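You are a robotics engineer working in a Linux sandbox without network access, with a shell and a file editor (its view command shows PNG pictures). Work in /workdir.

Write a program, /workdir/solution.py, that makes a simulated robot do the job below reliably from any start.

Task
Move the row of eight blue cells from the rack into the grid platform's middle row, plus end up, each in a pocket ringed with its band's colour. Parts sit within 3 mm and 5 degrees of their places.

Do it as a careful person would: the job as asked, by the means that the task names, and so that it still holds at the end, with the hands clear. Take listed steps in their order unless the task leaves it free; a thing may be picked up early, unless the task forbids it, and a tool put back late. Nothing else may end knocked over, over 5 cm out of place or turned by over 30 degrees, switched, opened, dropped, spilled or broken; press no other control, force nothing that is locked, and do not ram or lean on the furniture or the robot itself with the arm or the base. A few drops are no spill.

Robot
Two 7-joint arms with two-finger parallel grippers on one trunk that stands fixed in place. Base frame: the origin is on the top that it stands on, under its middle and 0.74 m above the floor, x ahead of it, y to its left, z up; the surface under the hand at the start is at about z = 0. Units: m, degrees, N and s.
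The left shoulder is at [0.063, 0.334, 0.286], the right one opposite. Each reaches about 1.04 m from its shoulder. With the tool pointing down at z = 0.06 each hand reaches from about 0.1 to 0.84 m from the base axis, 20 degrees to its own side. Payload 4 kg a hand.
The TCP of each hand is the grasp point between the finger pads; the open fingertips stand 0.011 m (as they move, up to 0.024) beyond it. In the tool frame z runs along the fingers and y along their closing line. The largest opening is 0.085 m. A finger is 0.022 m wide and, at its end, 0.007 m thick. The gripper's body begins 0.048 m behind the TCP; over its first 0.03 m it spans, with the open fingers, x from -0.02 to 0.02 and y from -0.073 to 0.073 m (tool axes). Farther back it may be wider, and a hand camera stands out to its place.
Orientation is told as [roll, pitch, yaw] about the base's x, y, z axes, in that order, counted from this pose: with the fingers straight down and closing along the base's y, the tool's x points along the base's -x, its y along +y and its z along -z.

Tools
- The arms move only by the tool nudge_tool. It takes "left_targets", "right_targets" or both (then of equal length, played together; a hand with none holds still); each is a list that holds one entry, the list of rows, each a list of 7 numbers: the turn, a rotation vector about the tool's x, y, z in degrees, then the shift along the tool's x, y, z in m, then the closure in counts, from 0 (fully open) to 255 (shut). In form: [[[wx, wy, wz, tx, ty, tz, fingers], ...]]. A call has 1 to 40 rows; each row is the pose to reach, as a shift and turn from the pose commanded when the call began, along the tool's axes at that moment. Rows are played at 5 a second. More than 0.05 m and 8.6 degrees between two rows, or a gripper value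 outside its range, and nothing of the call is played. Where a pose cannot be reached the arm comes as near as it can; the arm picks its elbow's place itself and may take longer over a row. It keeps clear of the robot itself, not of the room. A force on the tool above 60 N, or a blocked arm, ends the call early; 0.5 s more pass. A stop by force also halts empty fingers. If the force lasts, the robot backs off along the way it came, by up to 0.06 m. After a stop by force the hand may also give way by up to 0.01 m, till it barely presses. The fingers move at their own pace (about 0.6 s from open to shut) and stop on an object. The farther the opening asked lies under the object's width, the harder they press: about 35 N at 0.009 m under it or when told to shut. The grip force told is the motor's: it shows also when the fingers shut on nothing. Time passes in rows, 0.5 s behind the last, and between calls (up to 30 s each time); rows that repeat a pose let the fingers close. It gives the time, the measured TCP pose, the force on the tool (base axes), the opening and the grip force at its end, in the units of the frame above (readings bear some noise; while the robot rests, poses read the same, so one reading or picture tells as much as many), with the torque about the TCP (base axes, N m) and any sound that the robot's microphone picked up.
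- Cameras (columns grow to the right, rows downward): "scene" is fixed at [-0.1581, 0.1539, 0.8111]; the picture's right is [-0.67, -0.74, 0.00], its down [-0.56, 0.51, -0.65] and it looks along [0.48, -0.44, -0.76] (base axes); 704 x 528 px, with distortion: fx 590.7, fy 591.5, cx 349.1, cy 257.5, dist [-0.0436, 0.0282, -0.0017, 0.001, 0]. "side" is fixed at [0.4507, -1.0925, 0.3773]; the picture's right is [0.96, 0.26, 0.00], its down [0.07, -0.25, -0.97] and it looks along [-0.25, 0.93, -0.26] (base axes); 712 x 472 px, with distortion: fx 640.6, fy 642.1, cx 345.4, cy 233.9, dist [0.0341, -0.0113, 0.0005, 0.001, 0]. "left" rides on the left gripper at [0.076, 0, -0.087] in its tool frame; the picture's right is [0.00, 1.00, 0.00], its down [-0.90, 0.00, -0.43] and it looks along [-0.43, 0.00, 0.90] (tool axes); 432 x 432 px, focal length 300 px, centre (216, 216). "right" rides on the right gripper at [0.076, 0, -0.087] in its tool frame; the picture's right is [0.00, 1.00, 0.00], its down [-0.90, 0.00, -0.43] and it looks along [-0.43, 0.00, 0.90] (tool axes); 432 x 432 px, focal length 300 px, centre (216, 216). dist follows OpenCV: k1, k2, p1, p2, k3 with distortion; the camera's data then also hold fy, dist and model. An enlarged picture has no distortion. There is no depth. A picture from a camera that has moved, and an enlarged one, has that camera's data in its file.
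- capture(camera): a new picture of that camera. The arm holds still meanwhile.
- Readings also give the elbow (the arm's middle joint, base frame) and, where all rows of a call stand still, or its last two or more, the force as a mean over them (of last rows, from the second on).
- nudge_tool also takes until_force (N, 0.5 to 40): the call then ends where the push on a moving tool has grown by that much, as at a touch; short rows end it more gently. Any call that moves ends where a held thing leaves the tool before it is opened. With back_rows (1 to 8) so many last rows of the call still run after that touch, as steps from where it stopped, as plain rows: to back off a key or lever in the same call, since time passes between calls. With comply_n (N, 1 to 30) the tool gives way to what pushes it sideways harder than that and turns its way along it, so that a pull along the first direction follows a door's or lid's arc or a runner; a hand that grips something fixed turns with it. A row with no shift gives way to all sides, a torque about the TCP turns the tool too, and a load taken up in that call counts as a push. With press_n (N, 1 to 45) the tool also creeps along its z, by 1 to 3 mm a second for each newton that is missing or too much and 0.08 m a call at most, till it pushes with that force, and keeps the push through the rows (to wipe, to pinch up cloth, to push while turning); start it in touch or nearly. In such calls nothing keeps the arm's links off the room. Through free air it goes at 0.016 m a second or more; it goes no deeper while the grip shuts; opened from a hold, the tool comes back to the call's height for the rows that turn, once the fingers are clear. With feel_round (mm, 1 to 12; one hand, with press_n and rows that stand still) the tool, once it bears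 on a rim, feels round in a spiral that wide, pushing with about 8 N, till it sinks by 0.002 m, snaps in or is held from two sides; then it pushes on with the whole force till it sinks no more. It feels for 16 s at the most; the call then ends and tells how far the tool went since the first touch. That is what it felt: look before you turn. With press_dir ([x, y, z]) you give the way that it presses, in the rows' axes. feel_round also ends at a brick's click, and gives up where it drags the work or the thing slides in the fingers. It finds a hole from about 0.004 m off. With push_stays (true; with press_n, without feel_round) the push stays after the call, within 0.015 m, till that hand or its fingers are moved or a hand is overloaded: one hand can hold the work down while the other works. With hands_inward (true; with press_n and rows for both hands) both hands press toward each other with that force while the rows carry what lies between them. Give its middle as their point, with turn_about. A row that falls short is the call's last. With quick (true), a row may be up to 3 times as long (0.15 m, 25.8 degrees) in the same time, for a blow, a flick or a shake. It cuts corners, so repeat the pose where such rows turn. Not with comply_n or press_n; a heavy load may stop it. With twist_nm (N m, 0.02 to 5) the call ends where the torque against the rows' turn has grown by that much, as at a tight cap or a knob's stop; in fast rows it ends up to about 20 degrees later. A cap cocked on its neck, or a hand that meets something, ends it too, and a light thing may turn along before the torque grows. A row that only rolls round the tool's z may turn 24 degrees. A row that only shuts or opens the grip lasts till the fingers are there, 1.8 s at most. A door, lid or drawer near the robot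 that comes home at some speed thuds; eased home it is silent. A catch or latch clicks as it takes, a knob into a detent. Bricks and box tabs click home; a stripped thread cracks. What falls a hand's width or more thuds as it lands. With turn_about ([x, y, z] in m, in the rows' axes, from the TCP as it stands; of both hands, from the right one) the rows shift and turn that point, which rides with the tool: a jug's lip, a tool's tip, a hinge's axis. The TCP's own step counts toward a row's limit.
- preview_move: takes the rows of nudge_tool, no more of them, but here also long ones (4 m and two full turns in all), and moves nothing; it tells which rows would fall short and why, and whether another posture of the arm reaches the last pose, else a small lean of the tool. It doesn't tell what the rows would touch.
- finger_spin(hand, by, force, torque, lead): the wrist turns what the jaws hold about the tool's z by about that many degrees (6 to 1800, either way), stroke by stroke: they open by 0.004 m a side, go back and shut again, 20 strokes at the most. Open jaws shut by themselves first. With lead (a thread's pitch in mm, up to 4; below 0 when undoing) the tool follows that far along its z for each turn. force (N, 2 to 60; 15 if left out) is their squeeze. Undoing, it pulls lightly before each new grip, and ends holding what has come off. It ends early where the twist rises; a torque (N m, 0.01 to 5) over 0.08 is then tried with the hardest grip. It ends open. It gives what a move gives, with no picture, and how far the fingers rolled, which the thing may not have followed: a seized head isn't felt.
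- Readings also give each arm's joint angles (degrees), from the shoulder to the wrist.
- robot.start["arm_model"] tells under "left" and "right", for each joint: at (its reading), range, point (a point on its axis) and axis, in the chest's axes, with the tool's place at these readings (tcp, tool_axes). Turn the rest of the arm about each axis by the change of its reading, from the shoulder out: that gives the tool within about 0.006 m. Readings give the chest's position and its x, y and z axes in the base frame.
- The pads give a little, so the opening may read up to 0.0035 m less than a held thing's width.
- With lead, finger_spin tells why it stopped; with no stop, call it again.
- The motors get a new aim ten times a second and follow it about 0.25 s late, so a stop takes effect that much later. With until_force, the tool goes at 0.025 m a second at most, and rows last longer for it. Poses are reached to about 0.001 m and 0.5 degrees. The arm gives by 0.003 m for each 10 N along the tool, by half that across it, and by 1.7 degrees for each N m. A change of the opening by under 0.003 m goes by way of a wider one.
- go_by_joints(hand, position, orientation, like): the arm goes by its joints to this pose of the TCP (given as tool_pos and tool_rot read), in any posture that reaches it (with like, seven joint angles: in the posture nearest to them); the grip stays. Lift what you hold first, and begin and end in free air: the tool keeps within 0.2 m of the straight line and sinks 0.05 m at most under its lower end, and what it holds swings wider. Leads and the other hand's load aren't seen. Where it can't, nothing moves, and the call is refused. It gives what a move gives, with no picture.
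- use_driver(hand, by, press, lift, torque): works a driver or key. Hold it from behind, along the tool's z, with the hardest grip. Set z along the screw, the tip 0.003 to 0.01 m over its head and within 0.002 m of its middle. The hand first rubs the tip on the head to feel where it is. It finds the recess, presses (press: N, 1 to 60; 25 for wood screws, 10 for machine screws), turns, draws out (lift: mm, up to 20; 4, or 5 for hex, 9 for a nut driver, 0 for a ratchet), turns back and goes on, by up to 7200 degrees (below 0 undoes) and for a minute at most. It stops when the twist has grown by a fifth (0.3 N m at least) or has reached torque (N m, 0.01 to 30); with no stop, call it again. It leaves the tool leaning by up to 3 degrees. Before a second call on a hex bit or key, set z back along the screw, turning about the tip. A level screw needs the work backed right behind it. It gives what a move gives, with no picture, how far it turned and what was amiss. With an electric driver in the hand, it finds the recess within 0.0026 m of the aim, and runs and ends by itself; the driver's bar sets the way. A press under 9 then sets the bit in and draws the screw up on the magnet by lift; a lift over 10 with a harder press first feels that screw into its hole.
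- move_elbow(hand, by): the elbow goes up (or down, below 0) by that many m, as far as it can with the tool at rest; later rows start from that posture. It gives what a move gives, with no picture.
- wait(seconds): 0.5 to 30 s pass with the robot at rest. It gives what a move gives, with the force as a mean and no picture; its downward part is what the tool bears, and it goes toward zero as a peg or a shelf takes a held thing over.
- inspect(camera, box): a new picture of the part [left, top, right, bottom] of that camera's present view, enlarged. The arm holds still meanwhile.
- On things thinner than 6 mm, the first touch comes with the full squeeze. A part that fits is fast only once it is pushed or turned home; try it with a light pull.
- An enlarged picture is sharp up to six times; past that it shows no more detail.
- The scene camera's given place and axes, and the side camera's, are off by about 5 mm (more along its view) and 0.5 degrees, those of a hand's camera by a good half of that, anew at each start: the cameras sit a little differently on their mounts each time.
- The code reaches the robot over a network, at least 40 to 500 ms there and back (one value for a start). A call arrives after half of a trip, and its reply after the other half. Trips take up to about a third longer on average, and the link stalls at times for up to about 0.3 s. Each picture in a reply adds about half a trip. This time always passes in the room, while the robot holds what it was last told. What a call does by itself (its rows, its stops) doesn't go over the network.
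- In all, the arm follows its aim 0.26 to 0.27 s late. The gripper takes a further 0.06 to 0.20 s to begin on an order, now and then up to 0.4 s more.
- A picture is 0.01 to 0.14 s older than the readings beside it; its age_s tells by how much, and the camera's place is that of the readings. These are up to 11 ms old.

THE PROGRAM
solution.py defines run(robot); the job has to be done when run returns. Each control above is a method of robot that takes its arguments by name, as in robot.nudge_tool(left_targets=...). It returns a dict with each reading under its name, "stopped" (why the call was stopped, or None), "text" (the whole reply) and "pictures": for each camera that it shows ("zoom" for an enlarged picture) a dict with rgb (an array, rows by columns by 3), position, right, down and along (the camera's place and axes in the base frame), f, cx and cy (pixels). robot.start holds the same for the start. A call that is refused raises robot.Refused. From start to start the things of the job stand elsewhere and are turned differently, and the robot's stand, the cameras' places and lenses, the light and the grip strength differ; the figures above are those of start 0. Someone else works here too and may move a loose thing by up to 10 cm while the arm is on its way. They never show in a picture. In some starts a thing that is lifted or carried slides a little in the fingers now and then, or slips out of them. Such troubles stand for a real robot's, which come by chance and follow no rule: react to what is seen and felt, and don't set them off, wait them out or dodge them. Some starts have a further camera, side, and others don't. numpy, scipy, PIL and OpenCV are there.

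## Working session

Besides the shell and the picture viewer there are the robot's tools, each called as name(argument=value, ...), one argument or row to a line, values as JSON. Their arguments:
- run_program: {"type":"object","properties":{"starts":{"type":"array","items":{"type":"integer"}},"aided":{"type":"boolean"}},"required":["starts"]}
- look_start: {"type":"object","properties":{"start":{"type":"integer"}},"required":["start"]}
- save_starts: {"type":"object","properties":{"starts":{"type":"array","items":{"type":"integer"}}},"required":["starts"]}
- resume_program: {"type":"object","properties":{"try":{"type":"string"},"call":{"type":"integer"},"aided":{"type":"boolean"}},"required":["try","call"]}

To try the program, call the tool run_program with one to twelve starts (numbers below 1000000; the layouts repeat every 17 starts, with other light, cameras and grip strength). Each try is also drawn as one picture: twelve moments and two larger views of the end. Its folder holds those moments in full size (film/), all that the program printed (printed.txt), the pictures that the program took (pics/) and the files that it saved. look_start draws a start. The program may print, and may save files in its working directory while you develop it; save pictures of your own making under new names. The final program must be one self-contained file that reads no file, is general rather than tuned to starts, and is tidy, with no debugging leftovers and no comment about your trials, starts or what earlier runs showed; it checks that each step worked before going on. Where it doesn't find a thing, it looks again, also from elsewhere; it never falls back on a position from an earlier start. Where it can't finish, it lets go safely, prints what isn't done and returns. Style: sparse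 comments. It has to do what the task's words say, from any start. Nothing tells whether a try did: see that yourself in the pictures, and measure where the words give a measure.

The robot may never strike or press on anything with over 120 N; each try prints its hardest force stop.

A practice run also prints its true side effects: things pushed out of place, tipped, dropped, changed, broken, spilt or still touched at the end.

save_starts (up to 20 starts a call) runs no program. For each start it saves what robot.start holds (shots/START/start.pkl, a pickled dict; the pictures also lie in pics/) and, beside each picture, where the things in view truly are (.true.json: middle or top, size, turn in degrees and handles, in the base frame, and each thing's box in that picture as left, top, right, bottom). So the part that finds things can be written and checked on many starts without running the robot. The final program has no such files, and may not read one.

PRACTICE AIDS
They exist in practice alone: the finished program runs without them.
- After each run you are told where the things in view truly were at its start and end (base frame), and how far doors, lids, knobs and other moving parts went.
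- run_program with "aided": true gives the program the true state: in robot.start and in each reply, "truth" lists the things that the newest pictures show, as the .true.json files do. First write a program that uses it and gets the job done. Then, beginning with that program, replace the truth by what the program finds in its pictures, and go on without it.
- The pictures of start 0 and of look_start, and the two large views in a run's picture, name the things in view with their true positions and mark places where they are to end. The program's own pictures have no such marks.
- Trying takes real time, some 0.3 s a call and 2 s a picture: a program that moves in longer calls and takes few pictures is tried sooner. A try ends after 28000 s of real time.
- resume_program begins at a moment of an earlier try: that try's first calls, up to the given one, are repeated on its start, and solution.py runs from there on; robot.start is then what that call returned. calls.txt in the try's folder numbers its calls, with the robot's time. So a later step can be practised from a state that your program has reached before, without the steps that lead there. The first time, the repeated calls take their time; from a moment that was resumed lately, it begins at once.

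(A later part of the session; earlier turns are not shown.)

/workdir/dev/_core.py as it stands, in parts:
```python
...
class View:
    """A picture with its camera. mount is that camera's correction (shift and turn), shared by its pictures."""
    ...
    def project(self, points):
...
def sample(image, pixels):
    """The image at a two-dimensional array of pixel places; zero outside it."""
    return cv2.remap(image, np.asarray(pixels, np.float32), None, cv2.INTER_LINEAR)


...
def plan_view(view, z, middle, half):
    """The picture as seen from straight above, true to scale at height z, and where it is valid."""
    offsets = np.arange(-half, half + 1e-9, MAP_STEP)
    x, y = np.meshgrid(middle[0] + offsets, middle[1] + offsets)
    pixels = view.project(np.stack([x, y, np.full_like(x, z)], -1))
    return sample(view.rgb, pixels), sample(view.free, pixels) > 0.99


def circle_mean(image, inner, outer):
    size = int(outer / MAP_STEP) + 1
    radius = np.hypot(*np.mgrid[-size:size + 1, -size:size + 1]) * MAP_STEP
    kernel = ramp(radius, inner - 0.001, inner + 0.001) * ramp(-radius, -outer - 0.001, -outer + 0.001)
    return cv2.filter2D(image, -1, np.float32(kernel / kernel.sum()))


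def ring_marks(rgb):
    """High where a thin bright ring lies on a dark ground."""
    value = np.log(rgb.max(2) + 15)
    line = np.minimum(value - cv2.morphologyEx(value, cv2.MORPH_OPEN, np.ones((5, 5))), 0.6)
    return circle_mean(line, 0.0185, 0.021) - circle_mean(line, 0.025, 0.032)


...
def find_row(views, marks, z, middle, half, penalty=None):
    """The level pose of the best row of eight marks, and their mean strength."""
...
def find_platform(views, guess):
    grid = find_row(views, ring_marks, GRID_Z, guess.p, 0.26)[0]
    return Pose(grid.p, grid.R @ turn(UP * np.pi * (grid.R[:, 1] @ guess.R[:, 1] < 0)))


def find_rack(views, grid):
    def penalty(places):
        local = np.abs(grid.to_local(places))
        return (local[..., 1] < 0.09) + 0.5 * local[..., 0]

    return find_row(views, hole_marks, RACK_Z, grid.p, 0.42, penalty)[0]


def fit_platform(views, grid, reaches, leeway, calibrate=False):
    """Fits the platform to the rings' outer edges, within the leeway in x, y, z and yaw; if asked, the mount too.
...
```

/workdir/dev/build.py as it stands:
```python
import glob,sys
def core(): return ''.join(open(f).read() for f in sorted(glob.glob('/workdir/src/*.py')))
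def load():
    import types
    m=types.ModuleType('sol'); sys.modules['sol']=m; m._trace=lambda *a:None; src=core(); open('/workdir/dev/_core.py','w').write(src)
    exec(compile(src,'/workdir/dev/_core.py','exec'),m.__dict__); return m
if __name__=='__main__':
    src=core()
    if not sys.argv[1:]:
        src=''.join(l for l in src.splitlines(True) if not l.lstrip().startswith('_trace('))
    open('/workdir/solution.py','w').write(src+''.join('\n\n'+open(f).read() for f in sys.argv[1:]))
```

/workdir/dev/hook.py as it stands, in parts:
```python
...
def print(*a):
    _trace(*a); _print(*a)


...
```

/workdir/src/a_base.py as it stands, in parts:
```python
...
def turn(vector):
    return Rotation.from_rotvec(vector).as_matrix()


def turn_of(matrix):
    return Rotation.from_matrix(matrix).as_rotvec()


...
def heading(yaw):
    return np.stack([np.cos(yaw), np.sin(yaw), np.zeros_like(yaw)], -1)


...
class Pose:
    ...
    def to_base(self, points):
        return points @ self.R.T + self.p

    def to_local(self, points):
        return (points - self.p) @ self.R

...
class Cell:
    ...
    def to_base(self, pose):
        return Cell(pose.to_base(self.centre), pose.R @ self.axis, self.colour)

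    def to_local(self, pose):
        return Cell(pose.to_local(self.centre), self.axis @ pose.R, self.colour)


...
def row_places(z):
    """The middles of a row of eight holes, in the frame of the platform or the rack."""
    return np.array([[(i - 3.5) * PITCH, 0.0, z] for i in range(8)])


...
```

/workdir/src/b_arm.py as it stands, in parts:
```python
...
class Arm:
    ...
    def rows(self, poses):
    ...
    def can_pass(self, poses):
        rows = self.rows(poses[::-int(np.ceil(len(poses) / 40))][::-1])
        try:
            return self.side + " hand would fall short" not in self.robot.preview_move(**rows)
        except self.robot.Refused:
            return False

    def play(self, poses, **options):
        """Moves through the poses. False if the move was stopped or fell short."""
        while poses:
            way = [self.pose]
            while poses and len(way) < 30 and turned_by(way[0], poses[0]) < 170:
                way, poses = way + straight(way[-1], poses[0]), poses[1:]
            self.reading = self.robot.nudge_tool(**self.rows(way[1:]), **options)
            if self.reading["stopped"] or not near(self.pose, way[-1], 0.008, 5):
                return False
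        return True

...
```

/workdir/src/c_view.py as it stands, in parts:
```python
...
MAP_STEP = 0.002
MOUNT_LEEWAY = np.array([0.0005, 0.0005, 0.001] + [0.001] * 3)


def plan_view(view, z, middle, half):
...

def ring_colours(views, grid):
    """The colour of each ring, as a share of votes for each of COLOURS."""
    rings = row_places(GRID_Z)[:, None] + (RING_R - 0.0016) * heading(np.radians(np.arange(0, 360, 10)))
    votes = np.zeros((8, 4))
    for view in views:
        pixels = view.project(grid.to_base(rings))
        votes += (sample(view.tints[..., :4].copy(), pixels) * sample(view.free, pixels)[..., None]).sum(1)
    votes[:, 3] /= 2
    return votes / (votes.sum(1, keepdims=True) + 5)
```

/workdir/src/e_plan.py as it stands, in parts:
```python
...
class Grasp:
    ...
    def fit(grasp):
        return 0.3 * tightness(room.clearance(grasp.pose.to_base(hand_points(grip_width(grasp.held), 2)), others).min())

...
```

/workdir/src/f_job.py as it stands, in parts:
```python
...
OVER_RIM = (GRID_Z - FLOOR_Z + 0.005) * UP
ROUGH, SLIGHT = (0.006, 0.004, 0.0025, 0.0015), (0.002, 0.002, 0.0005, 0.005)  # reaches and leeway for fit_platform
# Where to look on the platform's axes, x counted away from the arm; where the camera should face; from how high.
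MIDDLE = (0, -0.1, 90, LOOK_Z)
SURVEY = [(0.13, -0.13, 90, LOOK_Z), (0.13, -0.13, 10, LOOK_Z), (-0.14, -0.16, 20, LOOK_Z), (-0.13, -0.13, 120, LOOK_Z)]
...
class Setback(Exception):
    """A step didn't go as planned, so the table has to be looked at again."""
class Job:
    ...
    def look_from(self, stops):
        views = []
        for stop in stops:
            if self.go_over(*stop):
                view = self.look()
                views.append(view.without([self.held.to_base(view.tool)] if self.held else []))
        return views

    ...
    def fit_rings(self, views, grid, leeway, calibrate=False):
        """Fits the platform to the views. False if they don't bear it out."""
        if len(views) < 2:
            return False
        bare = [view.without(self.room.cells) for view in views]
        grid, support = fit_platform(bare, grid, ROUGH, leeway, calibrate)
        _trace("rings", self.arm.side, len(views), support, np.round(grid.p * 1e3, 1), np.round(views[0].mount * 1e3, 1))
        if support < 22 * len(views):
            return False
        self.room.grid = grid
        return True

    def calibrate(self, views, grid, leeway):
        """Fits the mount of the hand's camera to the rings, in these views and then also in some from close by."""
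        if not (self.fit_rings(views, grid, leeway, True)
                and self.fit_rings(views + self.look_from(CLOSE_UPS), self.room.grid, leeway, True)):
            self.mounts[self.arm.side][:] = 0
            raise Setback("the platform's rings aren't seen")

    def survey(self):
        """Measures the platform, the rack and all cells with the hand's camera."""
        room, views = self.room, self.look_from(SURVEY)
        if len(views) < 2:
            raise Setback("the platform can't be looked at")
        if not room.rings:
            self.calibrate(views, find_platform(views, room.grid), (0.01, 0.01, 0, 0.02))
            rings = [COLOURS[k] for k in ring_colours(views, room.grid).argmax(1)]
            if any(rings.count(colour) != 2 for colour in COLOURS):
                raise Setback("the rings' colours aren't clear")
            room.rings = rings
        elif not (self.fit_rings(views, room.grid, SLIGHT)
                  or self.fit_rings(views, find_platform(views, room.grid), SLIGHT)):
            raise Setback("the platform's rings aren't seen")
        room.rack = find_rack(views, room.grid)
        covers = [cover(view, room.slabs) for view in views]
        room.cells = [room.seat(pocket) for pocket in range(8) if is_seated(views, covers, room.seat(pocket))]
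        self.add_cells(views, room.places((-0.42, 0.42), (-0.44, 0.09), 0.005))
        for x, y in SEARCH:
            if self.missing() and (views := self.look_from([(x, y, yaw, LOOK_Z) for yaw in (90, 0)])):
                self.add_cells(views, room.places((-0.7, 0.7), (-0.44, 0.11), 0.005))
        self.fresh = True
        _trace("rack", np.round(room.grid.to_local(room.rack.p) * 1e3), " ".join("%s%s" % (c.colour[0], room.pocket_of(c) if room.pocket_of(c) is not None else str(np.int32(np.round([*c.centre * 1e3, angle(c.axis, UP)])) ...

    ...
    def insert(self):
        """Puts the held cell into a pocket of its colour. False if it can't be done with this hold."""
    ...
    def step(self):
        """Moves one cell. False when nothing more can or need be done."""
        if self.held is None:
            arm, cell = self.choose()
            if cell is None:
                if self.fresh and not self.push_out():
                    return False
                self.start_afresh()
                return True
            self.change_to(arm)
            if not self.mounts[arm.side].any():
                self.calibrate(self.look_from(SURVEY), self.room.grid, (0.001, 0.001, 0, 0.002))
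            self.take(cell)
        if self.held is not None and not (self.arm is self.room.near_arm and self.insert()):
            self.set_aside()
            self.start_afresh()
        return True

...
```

View /workdir/runs/020_start233/film.png

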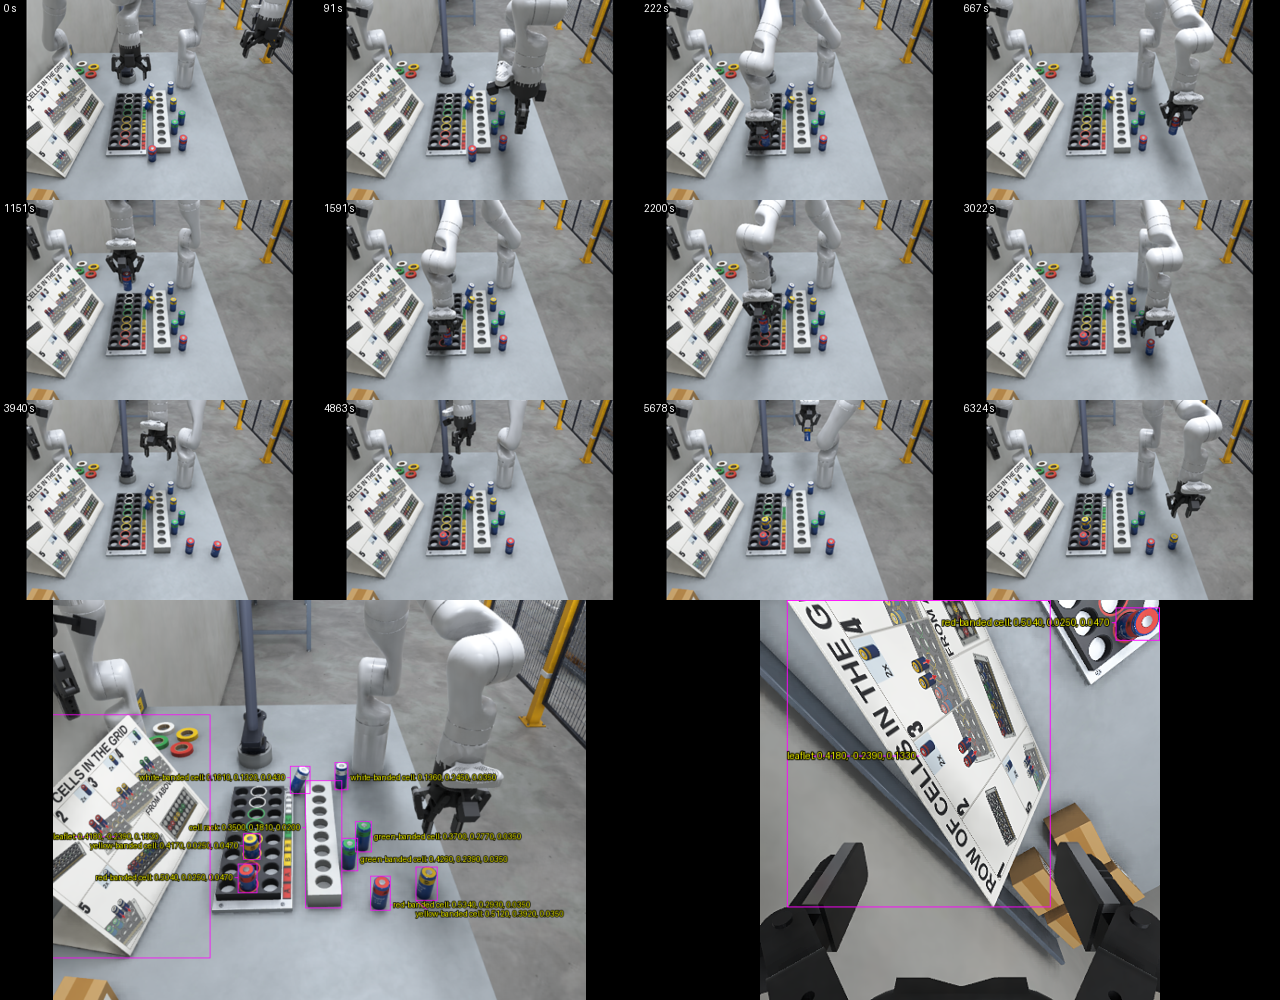

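```bash
cd /workdir; head -90 runs/020_start233/calls.txt | tr '\n' ';' | sed 's/nudge_tool/n/g;s/preview_move/p/g;s/ s / /g'; echo; ls runs/020_start233/pics | grep png | head -40 | tr '\n' ' '; cat dev/t_v.py
```

```text
1 2.2 wait;2 5.8 n;3 7.2 wait;4 7.6 p;5 12.9 n;6 16.6 n;7 17.9 wait;8 18.5 capture;9 19.0 p;10 22.3 n;11 23.7 wait;12 24.1 capture;13 24.6 p;14 27.5 n;15 28.9 wait;16 29.2 capture;17 29.8 p;18 33.7 n;19 35.1 wait;20 35.5 capture;21 36.7 p;22 39.2 n;23 40.5 wait;24 40.9 capture;25 41.5 p;26 46.4 n;27 47.7 wait;28 48.1 capture;29 70.6 p;30 74.3 n;31 75.7 wait;32 76.0 capture;33 76.6 p;34 80.3 n;35 81.7 wait;36 82.1 capture;37 85.2 p;38 90.5 n;39 91.8 wait;40 92.2 capture;41 92.8 p;42 98.3 n;43 100.2 n;44 101.5 wait;45 101.9 capture;46 118.0 go_by_joints;47 119.0 p;48 123.1 n;49 124.4 wait;50 124.8 capture;51 127.6 p;52 129.1 n;53 130.4 wait;54 130.8 capture;55 132.5 n;56 136.1 n;57 138.1 n;58 139.9 n;59 140.3 p;60 142.2 n;61 143.6 wait;62 143.9 capture;63 146.4 n;64 150.5 n;65 151.9 wait;66 152.2 capture;67 154.8 n;68 159.0 n;69 160.3 wait;70 160.7 capture;71 163.0 n;72 164.4 wait;73 164.7 capture;74 167.6 n;75 169.1 n;76 169.5 p;77 171.0 n;78 172.4 wait;79 172.8 capture;80 175.2 n;81 179.4 n;82 180.7 wait;83 181.1 capture;84 183.5 n;85 184.8 wait;86 185.2 capture;87 187.6 n;88 188.9 wait;89 189.3 capture;90 192.3 n;
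000_left.png 000_right.png 000_scene.png 000_side.png 010_left.png 015_left.png 020_left.png 026_left.png 031_left.png 036_left.png 041_left.png 047_left.png 052_left.png 058_left.png 065_left.png 069_left.png 079_left.png 084_left.png 089_left.png 092_left.png 099_left.png 1006_left.png 1010_left.png 1013_left.png 1016_left.png 1023_left.png 1033_left.png 1037_left.png 1041_left.png 1046_left.png 104_left.png 1050_left.png 1054_left.png 1057_left.png 1062_left.png 1067_left.png 1075_left.png 1079_left.png 107_left.png 1082_left.png from replay import *
run=sys.argv[1]; sh=shots('/workdir/runs/'+run); ims=[]
for n in map(int,sys.argv[2:]):
    im=np.ascontiguousarray(sh[n].pic['rgb'][...,::-1]); im=cv2.resize(im,(432,432)); cv2.putText(im,str(n),(4,14),0,.5,(255,0,255)); ims.append(im)
mont(ims,'/workdir/view/a.png',min(3,len(ims)))
```

```bash
cd /workdir; cat dev/replay.py; cat runs/020_start233/pics/010_left.json; python3 - <<'E'
import cv2,numpy as np
ims=[cv2.imread('/workdir/runs/020_start233/pics/%03d_left.png'%n) for n in (10,15,20,26,31,36)]
cv2.imwrite('/workdir/view/a.png',np.vstack([np.hstack(ims[:3]),np.hstack(ims[3:])]))
E
```

```text
from t_cells import *
import re
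def shots(run):
    """every hand picture of a job run: call number, View, truth, arm width"""
    start,log=pickle.load(open(run+'/log.pkl','rb')); rb=types.SimpleNamespace(start=start)
    arms={k:S.Arm(rb,k) for k in('left','right')}; mounts={k:np.zeros(6) for k in arms}; out={}; cam=None; grid=None
    lines=open(run+'/trace.txt').read().split('\n')
    for l in lines:
        m=re.match(r"   #\d+ capture \{'camera': '(\w+)'",l)
        if m: cam=m[1]
        m=re.match(r"rings \w+ \d+ \d+ \[(.*?)\] \[(.*?)\]",l)
        if m and cam in mounts: mounts[cam][:]=np.array(m[2].split(),float)/1e3
    for i,(n,k,r) in enumerate(log):
        if r is None: continue
        if 'left_tool_pos' in r:
            for a in arms.values(): a.reading=r
        if r.get('pictures') and k['camera'] in arms:
            c=k['camera']; out[i+1]=types.SimpleNamespace(n=i+1,zoom=n=='inspect',pic=list(r['pictures'].values())[0],mount=mounts[c],arm=S.copy(arms[c]),truth=[t for t in r.get('truth',[]) if t['name'].endswith('banded cell')])
    return out
def view(s): return S.View(s.pic,s.mount,s.arm)
def held_truth(s):
    c=[t for t in s.truth if np.linalg.norm(np.array(t['centre'])-s.arm.pose.p)<.06]
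    return min(c,key=lambda t:np.linalg.norm(np.array(t['centre'])-s.arm.pose.p)) if c and .028<s.arm.width<.036 else None
{"position": [0.4776, 0.0139, 0.3883], "right": [-1.0, -0.0021, -0.004], "down": [-0.0036, 0.9023, 0.4311], "along": [0.0026, 0.4311, -0.9023], "f": 299.7, "cx": 216.0, "cy": 216.0, "age_s": 0.031}
```

View /workdir/view/a.png

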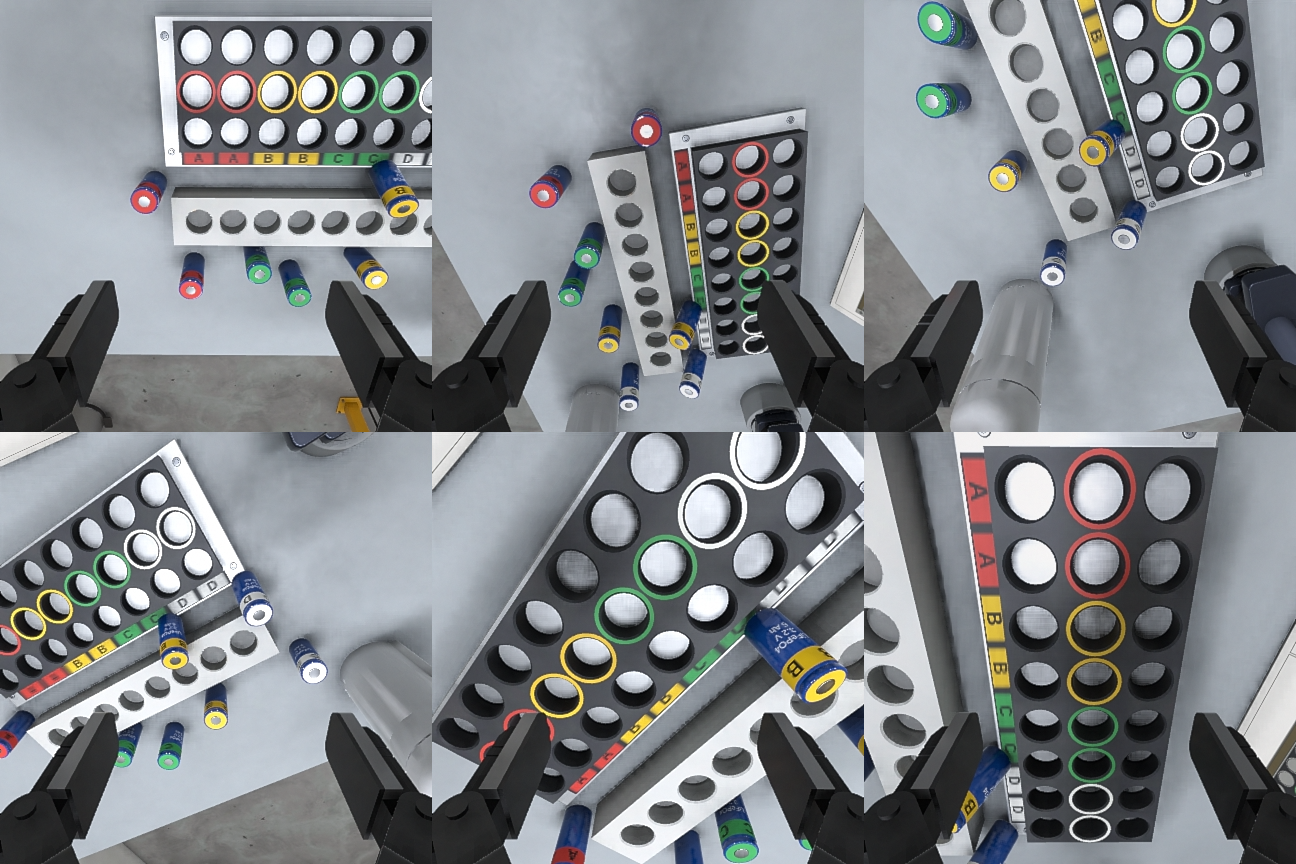

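```bash
cd /workdir; cat > dev/bare.py <<'E'
import sys,json,types,numpy as np,cv2,glob,os
sys.path.insert(0,'/workdir/dev'); import build
S=build.load(); np.set_printoptions(precision=2,suppress=True,linewidth=200)
def pic(f):
    d=json.load(open(f[:-4]+'.json')); d['rgb']=cv2.imread(f)[...,::-1]; return d
def view(f,mount,width=.085):
    d=pic(f); cam=np.array([d['right'],d['down'],d['along']]).T; cam=S.turn(S.turn_of(cam))
    s,c=0.4306,0.9025; m=np.array([[0,1,0],[-c,0,-s],[-s,0,c]]).T
    R=cam@m.T; R=S.turn(S.turn_of(R)); p=np.array(d['position'])-R@[.076,0,-.087]
    return S.View(d,mount,types.SimpleNamespace(pose=S.Pose(p,R),width=width))
def handpics(run):
    fs=[f for f in glob.glob(run+'/pics/*.png') if not os.path.basename(f).startswith('000')]
    return sorted(fs,key=lambda f:int(os.path.basename(f).split('_')[0]))
def locate(run):
    v=S.View(pic(run+'/pics/000_scene.png'),np.zeros(6)); grid,_=S.find_row([v],S.ring_marks,S.GRID_Z,(0.4,0),0.5)
    rack=S.find_rack([v],grid)
    if grid.to_local(rack.p)[1]>0: grid=S.Pose(grid.p,grid.R@S.turn(S.UP*np.pi))
    return grid
def show(g): return np.r_[g.p[:2]*1e3,np.degrees(np.arctan2(g.R[1,0],g.R[0,0]))]
E
cat > dev/t_233.py <<'E'
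from bare import *
run='/workdir/runs/'+sys.argv[1]; mount=np.zeros(6); fs=handpics(run)
g=locate(run); print('scene',show(g))
vs=[view(f,mount) for f in fs[:6]]
g=S.find_platform(vs[:4],g); print('rough',show(g))
for n in (4,6):
    g,s=S.fit_platform(vs[:n],g,S.ROUGH,(0.01,0.01,0,0.02),True); print(n,show(g),s,mount*1e3)
img=[]
for v in vs:
    im=np.uint8(np.clip(v.rgb,0,255))[...,::-1].copy()
    for p in v.project(g.to_base((S.row_places(S.GRID_Z)[:,None]+S.RING_R*S.heading(np.arange(36)*np.pi/18)).reshape(-1,3))): cv2.circle(im,tuple(np.int32(p+.5)),0,(255,0,255),-1)
    img.append(im)
cv2.imwrite('/workdir/view/a.png',np.vstack([np.hstack(img[:3]),np.hstack(img[3:])]))
E
cd dev; python3 t_233.py 020_start233
```

```text
scene [346.  20. 180.]
rough [352.  34. 180.]
4 [ 351.9    34.09 -179.89] 275 [-0.55 -0.57  3.41  0.6   1.43  0.01]
6 [ 350.97   30.71 -179.98] 438 [ 1.23 -2.69  2.55  3.75 -3.84 -0.98]
```

```bash
cd /workdir/dev; cat > t_map.py <<'E'
from bare import *
run='/workdir/runs/'+sys.argv[1]; mount=np.zeros(6); fs=handpics(run)
vs=[view(f,mount) for f in fs[:4]]; g=locate(run); rows=[]; tot=seen=0
for v in vs:
    rgb,valid=S.plan_view(v,S.GRID_Z,g.p,.2); m=S.ring_marks(rgb); ok=S.circle_mean(np.float32(valid),-1,.03)>.98
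    tot=tot+m*ok; seen=seen+ok
    rows.append(np.vstack([np.uint8(np.clip(rgb,0,255))[...,::-1],cv2.cvtColor(np.uint8(np.clip(100+m*ok*500,0,255)),cv2.COLOR_GRAY2BGR)]))
    print(S.show if 0 else '',show(S.find_row([v],S.ring_marks,S.GRID_Z,g.p,.26)[0]))
m=tot/np.maximum(seen,1)
rows.append(np.vstack([rows[0][:201]*0,cv2.cvtColor(np.uint8(np.clip(100+m*500,0,255)),cv2.COLOR_GRAY2BGR)]))
cv2.imwrite('/workdir/view/a.png',cv2.resize(np.hstack(rows),None,fx=1.8,fy=1.8))
E
python3 t_map.py 020_start233
```

```text
 [346.  34.   0.]
 [338.  24. 179.]
 [340.  24.   0.]
 [352.  34.   0.]
```

View /workdir/view/a.png

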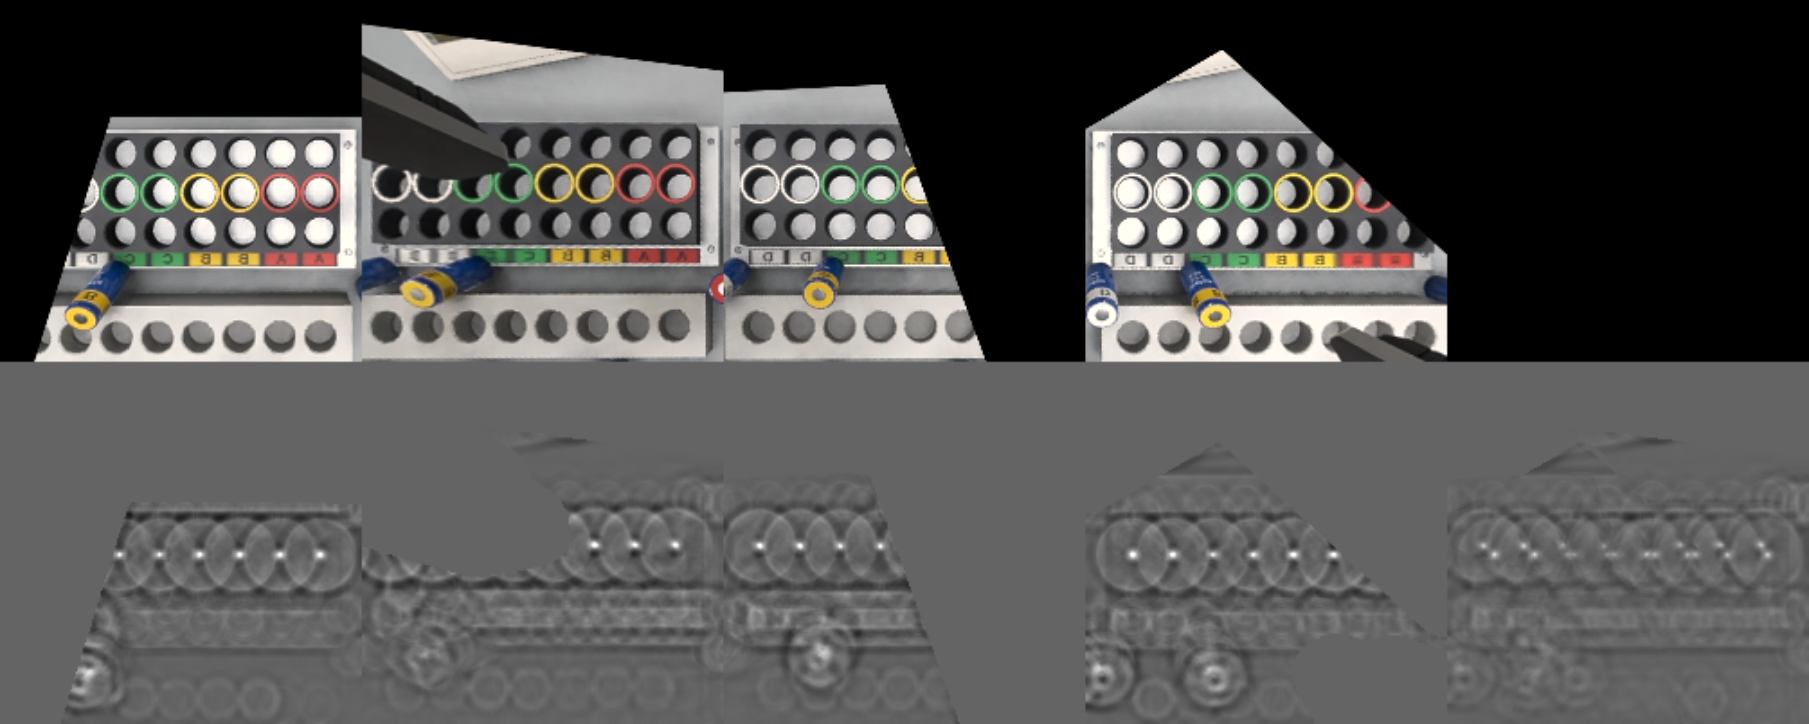

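```bash
cd /workdir/dev; cat > t_cal.py <<'E'
from bare import *
import time,itertools
def visible(vs,g):
    around=S.heading(np.radians([a for a in range(0,360,10) if 20<a%180<160])); rims=(S.row_places(S.GRID_Z)[:,None]+S.RING_R*around).reshape(-1,3)
    return sum((S.sample(v.free,v.project(g.to_base(rims))[None])>.5).sum() for v in vs)
for run in sys.argv[1:]:
    mount=np.zeros(6); fs=handpics(run); vs=[view(f,mount) for f in fs[:6]]; g0=locate(run); res=[]; t=time.time()
    for sh in itertools.product((0,-.006,.006),repeat=2):
        mount[:]=[*sh,0,0,0,0]
        g,s=S.fit_platform(vs[:4],S.find_platform(vs[:4],g0),S.ROUGH,(0.01,0.01,0,0.02),True); res.append((s,g,mount.copy(),visible(vs[:4],g)))
    t=time.time()-t; s,g,m,v=max(res,key=lambda r:r[0]); mount[:]=m
    g,s6=S.fit_platform(vs,g,S.ROUGH,(0.01,0.01,0,0.02),True)
    print(run[-3:],[int(100*r[0]/r[3]) for r in res],'%d%%'%(100*s6/visible(vs,g)),show(g),mount*1e3,'%.0fs'%t)
E
python3 t_cal.py ../runs/020_start23[1-8] ../runs/019_start22[1-9]
```

```text
231 [99, 99, 99, 76, 57, 99, 99, 99, 60] 99% [399.83  25.46 179.98] [ 0.06  0.93  1.09  2.07  4.48 -0.15] 6s
232 [99, 99, 99, 99, 99, 57, 99, 99, 61] 99% [ 300.5   -24.56 -179.93] [-0.32 -0.27  2.25  0.71  1.58  3.64] 6s
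233 [43, 99, 47, 37, 99, 53, 51, 59, 49] 99% [ 349.47   25.22 -179.96] [-2.66 -6.36  1.53  7.7  -0.25 -0.76] 6s
234 [98, 98, 98, 65, 98, 63, 98, 98, 98] 98% [ 372.   -122.59  -44.98] [ 3.04  0.74 -0.56 -1.62 -1.95 -0.45] 6s
235 [96, 96, 96, 96, 87, 96, 66, 67, 51] 97% [ 441.82  194.89 -134.95] [-1.29  0.27  1.7  -4.55 -4.71 -2.58] 6s
236 [96, 96, 54, 97, 96, 54, 95, 96, 51] 99% [299.44  26.31  -0.01] [-1.06 -1.85  1.87  3.08  0.31  0.54] 6s
237 [98, 98, 98, 98, 98, 98, 98, 98, 54] 99% [350.08  24.8  179.98] [-0.5   0.57  5.33 -3.35 -2.37  1.71] 6s
238 [99, 99, 99, 75, 99, 60, 99, 99, 99] 99% [ 370.42 -123.83  -45.01] [ 0.34 -0.1   0.15  2.93 -2.94  5.29] 6s
221 [98, 98, 98, 98, 94, 58, 98, 66, 98] 99% [ 371.21 -125.63  -44.99] [ 0.2  -0.22  3.32 -4.39 -2.22  2.31] 6s
222 [98, 97, 98, 65, 43, 98, 98, 98, 64] 98% [299.58 -24.42 180.  ] [-0.71  2.56  1.48 -3.04  3.61 -2.57] 6s
223 [94, 94, 60, 46, 58, 51, 95, 94, 94] 95% [300.8   25.95  -0.07] [ 1.4  -0.96  0.75  1.36  3.58 -1.73] 6s
224 [98, 98, 61, 98, 98, 54, 64, 98, 58] 98% [ 370.13  194.55 -135.03] [-2.23  0.6  -0.21  1.73  2.48 -5.78] 6s
225 [98, 98, 98, 77, 69, 70, 98, 98, 63] 98% [ 441.3   194.35 -134.95] [ 1.01 -1.15  3.5   1.36  3.41  0.86] 6s
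226 [89, 89, 89, 89, 88, 88, 86, 89, 45] 95% [ 370.92  123.24 -134.97] [-0.8   0.02  4.4   1.01  1.51 -0.59] 6s
227 [99, 99, 99, 99, 99, 58, 99, 76, 99] 99% [349.57 -24.21   0.01] [-2.12  0.08  2.67  0.31  0.59  0.71] 6s
228 [96, 96, 96, 88, 73, 89, 96, 96, 60] 98% [399.8   25.75 179.98] [ 0.29 -3.19 -2.72 -2.5   2.21  3.64] 6s
229 [99, 99, 60, 64, 83, 54, 99, 67, 54] 99% [350.16 -23.45  -0.02] [ 1.68 -0.58  3.82  1.04  0.   -1.74] 6s
```

```bash
cd /workdir; python3 - <<'E'
def sub(f,a,b):
    s=open(f).read(); assert s.count(a)==1,(f,a,s.count(a)); open(f,'w').write(s.replace(a,b))
J='src/f_job.py'; V='src/c_view.py'
sub(V,'''MOUNT_LEEWAY = np.array([0.0005, 0.0005, 0.001] + [0.001] * 3)
''','''MOUNT_LEEWAY = np.array([0.0005, 0.0005, 0.001] + [0.001] * 3)
ROUGH, SLIGHT = (0.006, 0.004, 0.0025, 0.0015), (0.002, 0.002, 0.0005, 0.005)  # reaches and leeway for fit_platform
''')
sub(J,'''ROUGH, SLIGHT = (0.006, 0.004, 0.0025, 0.0015), (0.002, 0.002, 0.0005, 0.005)  # reaches and leeway for fit_platform
''','')
sub(V,'''def ring_colours(views, grid):''','''def fit_mount(views, guess, leeway):
    """Fits the camera's mount and the platform, starting from several mounts; guess() gives the platform for each."""
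    mount, fits = views[0].mount, []
    for shift in product((0, -0.007, 0.007), repeat=2):
        mount[:] = *shift, 0, 0, 0, 0
        fits.append((*fit_platform(views, guess(), ROUGH, leeway, True), mount.copy()))
    grid, _, mount[:] = max(fits, key=lambda fit: fit[1])
    return grid


def ring_colours(views, grid):''')
sub(J,'''        if len(views) < 2:
            return False
        bare = [view''','''        bare = [view''')
sub(J,'''    def calibrate(self, views, grid, leeway):
        """Fits the mount of the hand's camera to the rings, in these views and then also in some from close by."""
        if not (''','''    def overview(self):
        views = self.look_from(SURVEY)
        if len(views) < 2:
            raise Setback("the platform can't be looked at")
        return views

    def calibrate(self, views, guess, leeway):
        """Fits the mount of the hand's camera to the rings, in these views and then also in some from close by."""
        grid = fit_mount(views, guess, leeway)
        if not (''')
sub(J,'''        room, views = self.room, self.look_from(SURVEY)
        if len(views) < 2:
            raise Setback("the platform can't be looked at")
        if not room.rings:
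            self.calibrate(views, find_platform(views, room.grid), (0.01, 0.01, 0, 0.02))
''','''        room, views = self.room, self.overview()
        if not room.rings:
            self.calibrate(views, lambda: find_platform(views, room.grid), (0.01, 0.01, 0, 0.02))
''')
sub(J,'''self.calibrate(self.look_from(SURVEY), self.room.grid, (0.001, 0.001, 0, 0.002))''','''self.calibrate(self.overview(), lambda: self.room.grid, (0.001, 0.001, 0, 0.002))''')
E
cat > dev/t_cal2.py <<'E'
from bare import *
rng=np.random.default_rng(1)
for run in sys.argv[1:]:
    mount=np.zeros(6); fs=handpics(run); g0=locate(run); out=[]
    def cal(vs):
        L=(0.01,0.01,0,0.02); g=S.fit_mount(vs[:4],lambda:S.find_platform(vs[:4],g0),L)
        g,s=S.fit_platform(vs[:4],g,S.ROUGH,L,True); return S.fit_platform(vs,g,S.ROUGH,L,True)
    vs=[view(f,mount) for f in fs[:6]]; ref,s0=cal(vs); true=[v.pose for v in vs]
    for k in range(4):
        d=rng.normal(size=6); d*=np.array([.003,.003,.005,.005,.005,.005])*4.5/np.linalg.norm(d)
        for v,p in zip(vs,true): v.given=S.Pose(p.to_base(d[:3]),p.R@S.turn(d[3:]))
        g,s=cal(vs); q=true[0].to_base(np.array([0,.045,.13]))
        out.append('%2.0f/%d%%/%.1f/%.1f'%(1e3*np.hypot(d[0]+.36*d[4],d[1]-.36*d[3]),100*s/s0,np.linalg.norm(g.p-ref.p)*1e3,np.linalg.norm(vs[0].project(q)-(true[0].to_local(q)[:2]/.13*vs[0].focal+vs[0].centre))*130/300))
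    print(run[-3:],*out,sep='   ')
E
cd dev; python3 t_cal2.py ../runs/020_start23[1-6] ../runs/019_start22[1-6]
```

```text
231   13/99%/0.1/0.2    8/99%/0.1/0.5   11/100%/0.0/0.3    1/99%/0.1/0.4
232   12/99%/0.0/0.4   14/99%/0.0/0.1   13/100%/0.0/0.3   13/100%/0.0/0.3
233   14/100%/0.0/0.1    7/100%/0.0/0.4    8/100%/0.0/0.2    7/100%/0.0/0.2
234    7/99%/0.1/0.3    7/99%/0.1/0.4   13/100%/0.1/0.2    8/99%/0.1/0.2
235    4/100%/0.0/0.1    5/99%/0.1/0.2   11/100%/0.0/0.3    6/100%/0.0/0.2
236   11/100%/0.0/0.2   13/100%/0.0/0.3    9/96%/0.1/0.1   13/98%/0.1/0.1
221    9/100%/0.1/0.2    3/99%/0.1/0.2    3/100%/0.0/0.2    3/100%/0.0/0.3
222   13/100%/0.0/0.3   10/100%/0.1/0.3    7/100%/0.1/0.3    7/99%/0.0/0.2
223    9/100%/0.0/0.5   10/95%/0.0/0.2    9/96%/0.0/0.4    5/95%/0.1/0.5
224    9/100%/0.0/0.2    9/100%/0.0/0.1    9/100%/0.1/0.0    1/100%/0.1/0.3
225    8/100%/0.0/0.3   14/99%/0.0/0.3    5/100%/0.0/0.4    5/100%/0.1/0.3
226   10/90%/0.1/0.3    6/92%/0.1/0.5    8/95%/0.1/0.2    3/90%/0.2/0.5
```

save_starts(
  starts=[1000,1001,1002,1003,1004,1005,1006,1007,1008,1009,1010,1011,1012,1013,1014,1015,1016,1017,1018,1019],
)

```text
shots/1000: start.pkl, pics/000_scene.true.json, pics/000_right.true.json, pics/000_left.true.json, pics/000_side.true.json
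shots/1001: start.pkl, pics/000_scene.true.json, pics/000_right.true.json, pics/000_left.true.json, pics/000_side.true.json
shots/1002: start.pkl, pics/000_scene.true.json, pics/000_right.true.json, pics/000_left.true.json, pics/000_side.true.json
shots/1003: start.pkl, pics/000_scene.true.json, pics/000_right.true.json, pics/000_left.true.json, pics/000_side.true.json
shots/1004: start.pkl, pics/000_scene.true.json, pics/000_right.true.json, pics/000_left.true.json, pics/000_side.true.json
shots/1005: start.pkl, pics/000_scene.true.json, pics/000_right.true.json, pics/000_left.true.json, pics/000_side.true.json
shots/1006: start.pkl, pics/000_scene.true.json, pics/000_right.true.json, pics/000_left.true.json, pics/000_side.true.json
shots/1007: start.pkl, pics/000_scene.true.json, pics/000_right.true.json, pics/000_left.true.json, pics/000_side.true.json
shots/1008: start.pkl, pics/000_scene.true.json, pics/000_right.true.json, pics/000_left.true.json, pics/000_side.true.json
shots/1009: start.pkl, pics/000_scene.true.json, pics/000_right.true.json, pics/000_left.true.json, pics/000_side.true.json
shots/1010: start.pkl, pics/000_scene.true.json, pics/000_right.true.json, pics/000_left.true.json, pics/000_side.true.json
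shots/1011: start.pkl, pics/000_scene.true.json, pics/000_right.true.json, pics/000_left.true.json, pics/000_side.true.json
shots/1012: start.pkl, pics/000_scene.true.json, pics/000_right.true.json, pics/000_left.true.json, pics/000_side.true.json
shots/1013: start.pkl, pics/000_scene.true.json, pics/000_right.true.json, pics/000_left.true.json, pics/000_side.true.json
shots/1014: start.pkl, pics/000_scene.true.json, pics/000_right.true.json, pics/000_left.true.json, pics/000_side.true.json
shots/1015: start.pkl, pics/000_scene.true.json, pics/000_right.true.json, pics/000_left.true.json, pics/000_side.true.json
shots/1016: start.pkl, pics/000_scene.true.json, pics/000_right.true.json, pics/000_left.true.json, pics/000_side.true.json
shots/1017: start.pkl, pics/000_scene.true.json, pics/000_right.true.json, pics/000_left.true.json, pics/000_side.true.json
shots/1018: start.pkl, pics/000_scene.true.json, pics/000_right.true.json, pics/000_left.true.json, pics/000_side.true.json
shots/1019: start.pkl, pics/000_scene.true.json, pics/000_right.true.json, pics/000_left.true.json, pics/000_side.true.json
```

```bash
cd /workdir/dev; cat > t_loc2.py <<'E'
from bare import *
racks={}
for d in glob.glob('/workdir/shots/*'):
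    n=int(d.split('/')[-1])
    for f in glob.glob(d+'/pics/*.true.json'):
        t=json.load(open(f)); t=t if isinstance(t,list) else t.get('things',[])
        for x in t:
            if x['name']=='cell rack': racks[n%17]=x
out=[]
for n in range(int(sys.argv[1]),int(sys.argv[2])):
    v=S.View(pic('/workdir/shots/%d/pics/000_scene.png'%n),np.zeros(6)); grid,s=S.find_row([v],S.ring_marks,S.GRID_Z,(0.4,0),0.5)
    rack=S.find_rack([v],grid)
    if grid.to_local(rack.p)[1]>0: grid=S.Pose(grid.p,grid.R@S.turn(S.UP*np.pi))
    r=racks[n%17]; e=grid.to_local(np.array(r['centre']))[:2]*1e3+[0,156]
    out.append('%d:%.0f,%.0f s%.2f'%(n,*e,s))
print(*out,sep=' | ')
E
python3 t_loc2.py 1000 1020; cd ..; python3 dev/build.py dev/hook.py
```

```text
1000:-11,0 s0.36 | 1001:8,-4 s0.36 | 1002:-10,-2 s0.37 | 1003:-21,4 s0.26 | 1004:14,-1 s0.33 | 1005:24,-25 s0.21 | 1006:-16,-9 s0.26 | 1007:16,2 s0.34 | 1008:5,-0 s0.32 | 1009:10,-5 s0.30 | 1010:0,9 s0.36 | 1011:16,-10 s0.29 | 1012:6,-0 s0.37 | 1013:-6,1 s0.38 | 1014:-2,0 s0.35 | 1015:-12,3 s0.30 | 1016:6,11 s0.30 | 1017:13,10 s0.37 | 1018:6,12 s0.32 | 1019:-8,-2 s0.34
```

run_program(
  starts=[233,236],
)

```text
start 233: the program ran to its end; ended at 441 s after 242 calls; force stops 0; side effects: none; picture: runs/022_start233/film.png
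truly, at the start (base frame, m): green-banded cell middle [0.37, 0.277, 0.035], turned -71.0 degrees; red-banded cell middle [0.564, 0.139, 0.035], turned 61.0 degrees; white-banded cell middle [0.161, 0.132, 0.043], turned -30.0 degrees; yellow-banded cell middle [0.275, 0.247, 0.035], turned -128.0 degrees; white-banded cell middle [0.136, 0.245, 0.035], turned 7.0 degrees; red-banded cell middle [0.515, 0.265, 0.035], turned 86.0 degrees; green-banded cell middle [0.426, 0.239, 0.035], turned -40.0 degrees; yellow-banded cell middle [0.27, 0.131, 0.044], turned -24.0 degrees; cell rack middle [0.35, 0.181, 0.02], turned 180.0 degrees; leaflet middle [0.418, -0.239, 0.133], turned 169.0 degrees
truly, at the end (base frame, m): green-banded cell middle [0.328, 0.025, 0.047], turned -72.0 degrees; red-banded cell middle [0.504, 0.025, 0.047], turned 62.0 degrees; white-banded cell middle [0.24, 0.025, 0.047], turned -107.0 degrees; yellow-banded cell middle [0.417, 0.025, 0.047], turned -52.0 degrees; white-banded cell middle [0.197, 0.025, 0.047], turned 52.0 degrees; red-banded cell middle [0.46, 0.025, 0.047], turned 86.0 degrees; green-banded cell middle [0.284, 0.025, 0.047], turned -111.0 degrees; yellow-banded cell middle [0.373, 0.025, 0.047], turned -104.0 degrees; cell rack middle [0.35, 0.181, 0.02], turned 180.0 degrees; leaflet middle [0.418, -0.239, 0.133], turned 169.0 degrees
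Done: all eight cells are in place.
real 457 cpu 63

start 236: the program ran to its end; ended at 563 s after 344 calls; force stops 0; side effects: none; picture: runs/022_start236/film.png
truly, at the start (base frame, m): green-banded cell middle [0.161, -0.062, 0.047], turned -120.0 degrees; red-banded cell middle [0.361, -0.204, 0.035], turned -54.0 degrees; white-banded cell middle [0.037, -0.075, 0.016], turned -75.0 degrees; yellow-banded cell middle [0.293, -0.058, 0.047], turned -117.0 degrees; white-banded cell middle [0.417, -0.08, 0.044], turned 167.0 degrees; red-banded cell middle [0.46, -0.205, 0.035], turned -137.0 degrees; green-banded cell middle [0.269, -0.207, 0.035], turned -132.0 degrees; yellow-banded cell middle [0.53, -0.189, 0.035], turned 51.0 degrees; leaflet middle [0.427, 0.228, 0.133], turned -1.0 degrees; red tape roll middle [0.7, 0.28, 0.007], turned 0.0 degrees; cell rack middle [0.3, -0.13, 0.02], turned 0.0 degrees; yellow tape roll middle [0.785, 0.28, 0.007], turned 0.0 degrees
truly, at the end (base frame, m): green-banded cell middle [0.322, 0.024, 0.047], turned -160.0 degrees; red-banded cell middle [0.19, 0.025, 0.047], turned -115.0 degrees; white-banded cell middle [0.454, 0.026, 0.047], turned 5.0 degrees; yellow-banded cell middle [0.277, 0.025, 0.047], turned -78.0 degrees; white-banded cell middle [0.41, 0.026, 0.047], turned 66.0 degrees; red-banded cell middle [0.146, 0.025, 0.047], turned -146.0 degrees; green-banded cell middle [0.366, 0.025, 0.047], turned -166.0 degrees; yellow-banded cell middle [0.234, 0.025, 0.047], turned 46.0 degrees; cell rack middle [0.3, -0.13, 0.02], turned 0.0 degrees; leaflet middle [0.427, 0.228, 0.133], turned -1.0 degrees
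Looking again: the cell has slipped out of the fingers
Done: all eight cells are in place.
real 638 cpu 106
```

```bash
cd /workdir; python3 dev/stats.py runs/022_*; grep -n -B14 -A6 'slipped' runs/022_start236/trace.txt | cut -c1-230; grep -n "stopped\|short" runs/022_start236/trace.txt | cut -c1-260 | head
```

```text
022_start233 takes 8 aside 0 in 8 max [1.  0.9 3. ] aims 25 held min 0.73 slid 0 stray 0 hover [0.82 0.82] conf [0.62 0.62] sup 0 short 0 joints 0 stops 0 surveys 2 caps 51
022_start236 takes 10 aside 1 in 8 max [1.3 1.  2.5] aims 26 held min 0.60 slid 0 stray 0 hover [0.67 0.67] conf [0.65 0.65] sup 30 short 0 joints 2 stops 1 surveys 4 caps 69
125-   #76 capture {'camera': 'right'} 
126-      cell_at red moved [0.2 0.1 1.2] 0.82 0.82
127-   #77 preview_move  {'every row is in reach': ''}
128-   #78 nudge r 14  t 137.5 [0.5317, -0.1938, 0.1194] [42.6, 41.4, 44.0, 94.2, -33.0, 58.2, 12.3] 0.0561 [-0.3, -0.4, 0.3] 
129-take right yellow [ 530. -189.   35.] cost 0.1 True [-0. -0. -1.] 0.056
130-   #79 wait r  {'seconds': 0.5} t 138.6 [0.5316, -0.1933, 0.1196] [42.7, 41.4, 44.1, 94.2, -33.0, 58.1, 12.3] 0.0561 [-0.8, 0.8, 0.3] 
131-   #80 capture {'camera': 'right'} 
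132-      cell_at yellow [ 529.3 -187.7   34.8] [0.003 0.001 1.   ] moved [-0.6  1.3 -0.2] 0.80 0.81
133-      stray 0
134-   #81 nudge r 2  t 140.0 [0.5299, -0.1867, 0.1228] [44.8, 42.0, 46.3, 93.8, -33.9, 59.5, 11.7] 0.0561 [-0.4, -0.2, 0.4] 
135-   #82 nudge r 3 {'until_force': 7} t 143.7 [0.5289, -0.1881, 0.0522] [41.4, 47.4, 40.6, 97.7, -39.0, 49.9, 16.4] 0.0561 [0.3, 0.3, -0.7] 
136-   #83 nudge r 1  t 145.4 [0.5292, -0.1883, 0.053] [41.4, 47.3, 40.5, 97.7, -39.0, 49.9, 16.4] 0.0319 [-0.5, 0.2, -0.2] 
137-   #84 nudge r 4  t 147.3 [0.5268, -0.1887, 0.1677] [45.6, 37.4, 47.4, 91.7, -29.9, 64.0, 9.3] 0.0 [0.7, -0.6, 0.2] {'stopped': 'stopped in row 4 (right hand): the held thing left the tool; the commanded pose is now the measur
138-   #85 nudge r 1  t 148.3 [0.5268, -0.1887, 0.1675] [45.6, 37.5, 47.4, 91.8, -29.9, 64.0, 9.3] 0.006 [-0.5, 0.8, -0.2] 
139:Looking again: the cell has slipped out of the fingers
140-   #86 wait r  {'seconds': 2} t 150.9 [0.5268, -0.1886, 0.1676] [45.6, 37.5, 47.4, 91.8, -29.9, 64.0, 9.3] 0.006 [0.1, 0.0, -0.4] 
141-   #87 nudge r 2  t 151.9 [0.5268, -0.1887, 0.1676] [45.6, 37.5, 47.4, 91.7, -29.9, 64.0, 9.3] 0.006 [1.0, -0.7, 0.1] 
142-   #88 preview_move  {'every row is in reach': ''}
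143-   #89 nudge r 14  t 156.2 [0.4296, -0.0438, 0.2998] [54.9, 23.0, 26.2, 80.6, -10.1, 78.5, 61.6] 0.0852 [0.0, 0.5, 0.1] 
144-   #90 wait r  {'seconds': 0.5} t 157.3 [0.4298, -0.0439, 0.2996] [54.8, 23.0, 26.2, 80.6, -10.2, 78.5, 61.5] 0.0852 [-0.3, -0.3, -0.2] 
145-   #91 capture {'camera': 'right'} 
137:   #84 nudge r 4  t 147.3 [0.5268, -0.1887, 0.1677] [45.6, 37.4, 47.4, 91.7, -29.9, 64.0, 9.3] 0.0 [0.7, -0.6, 0.2] {'stopped': 'stopped in row 4 (right hand): the held thing left the tool; the commanded pose is now the measured one', 'stopped in row 4 (ri
```

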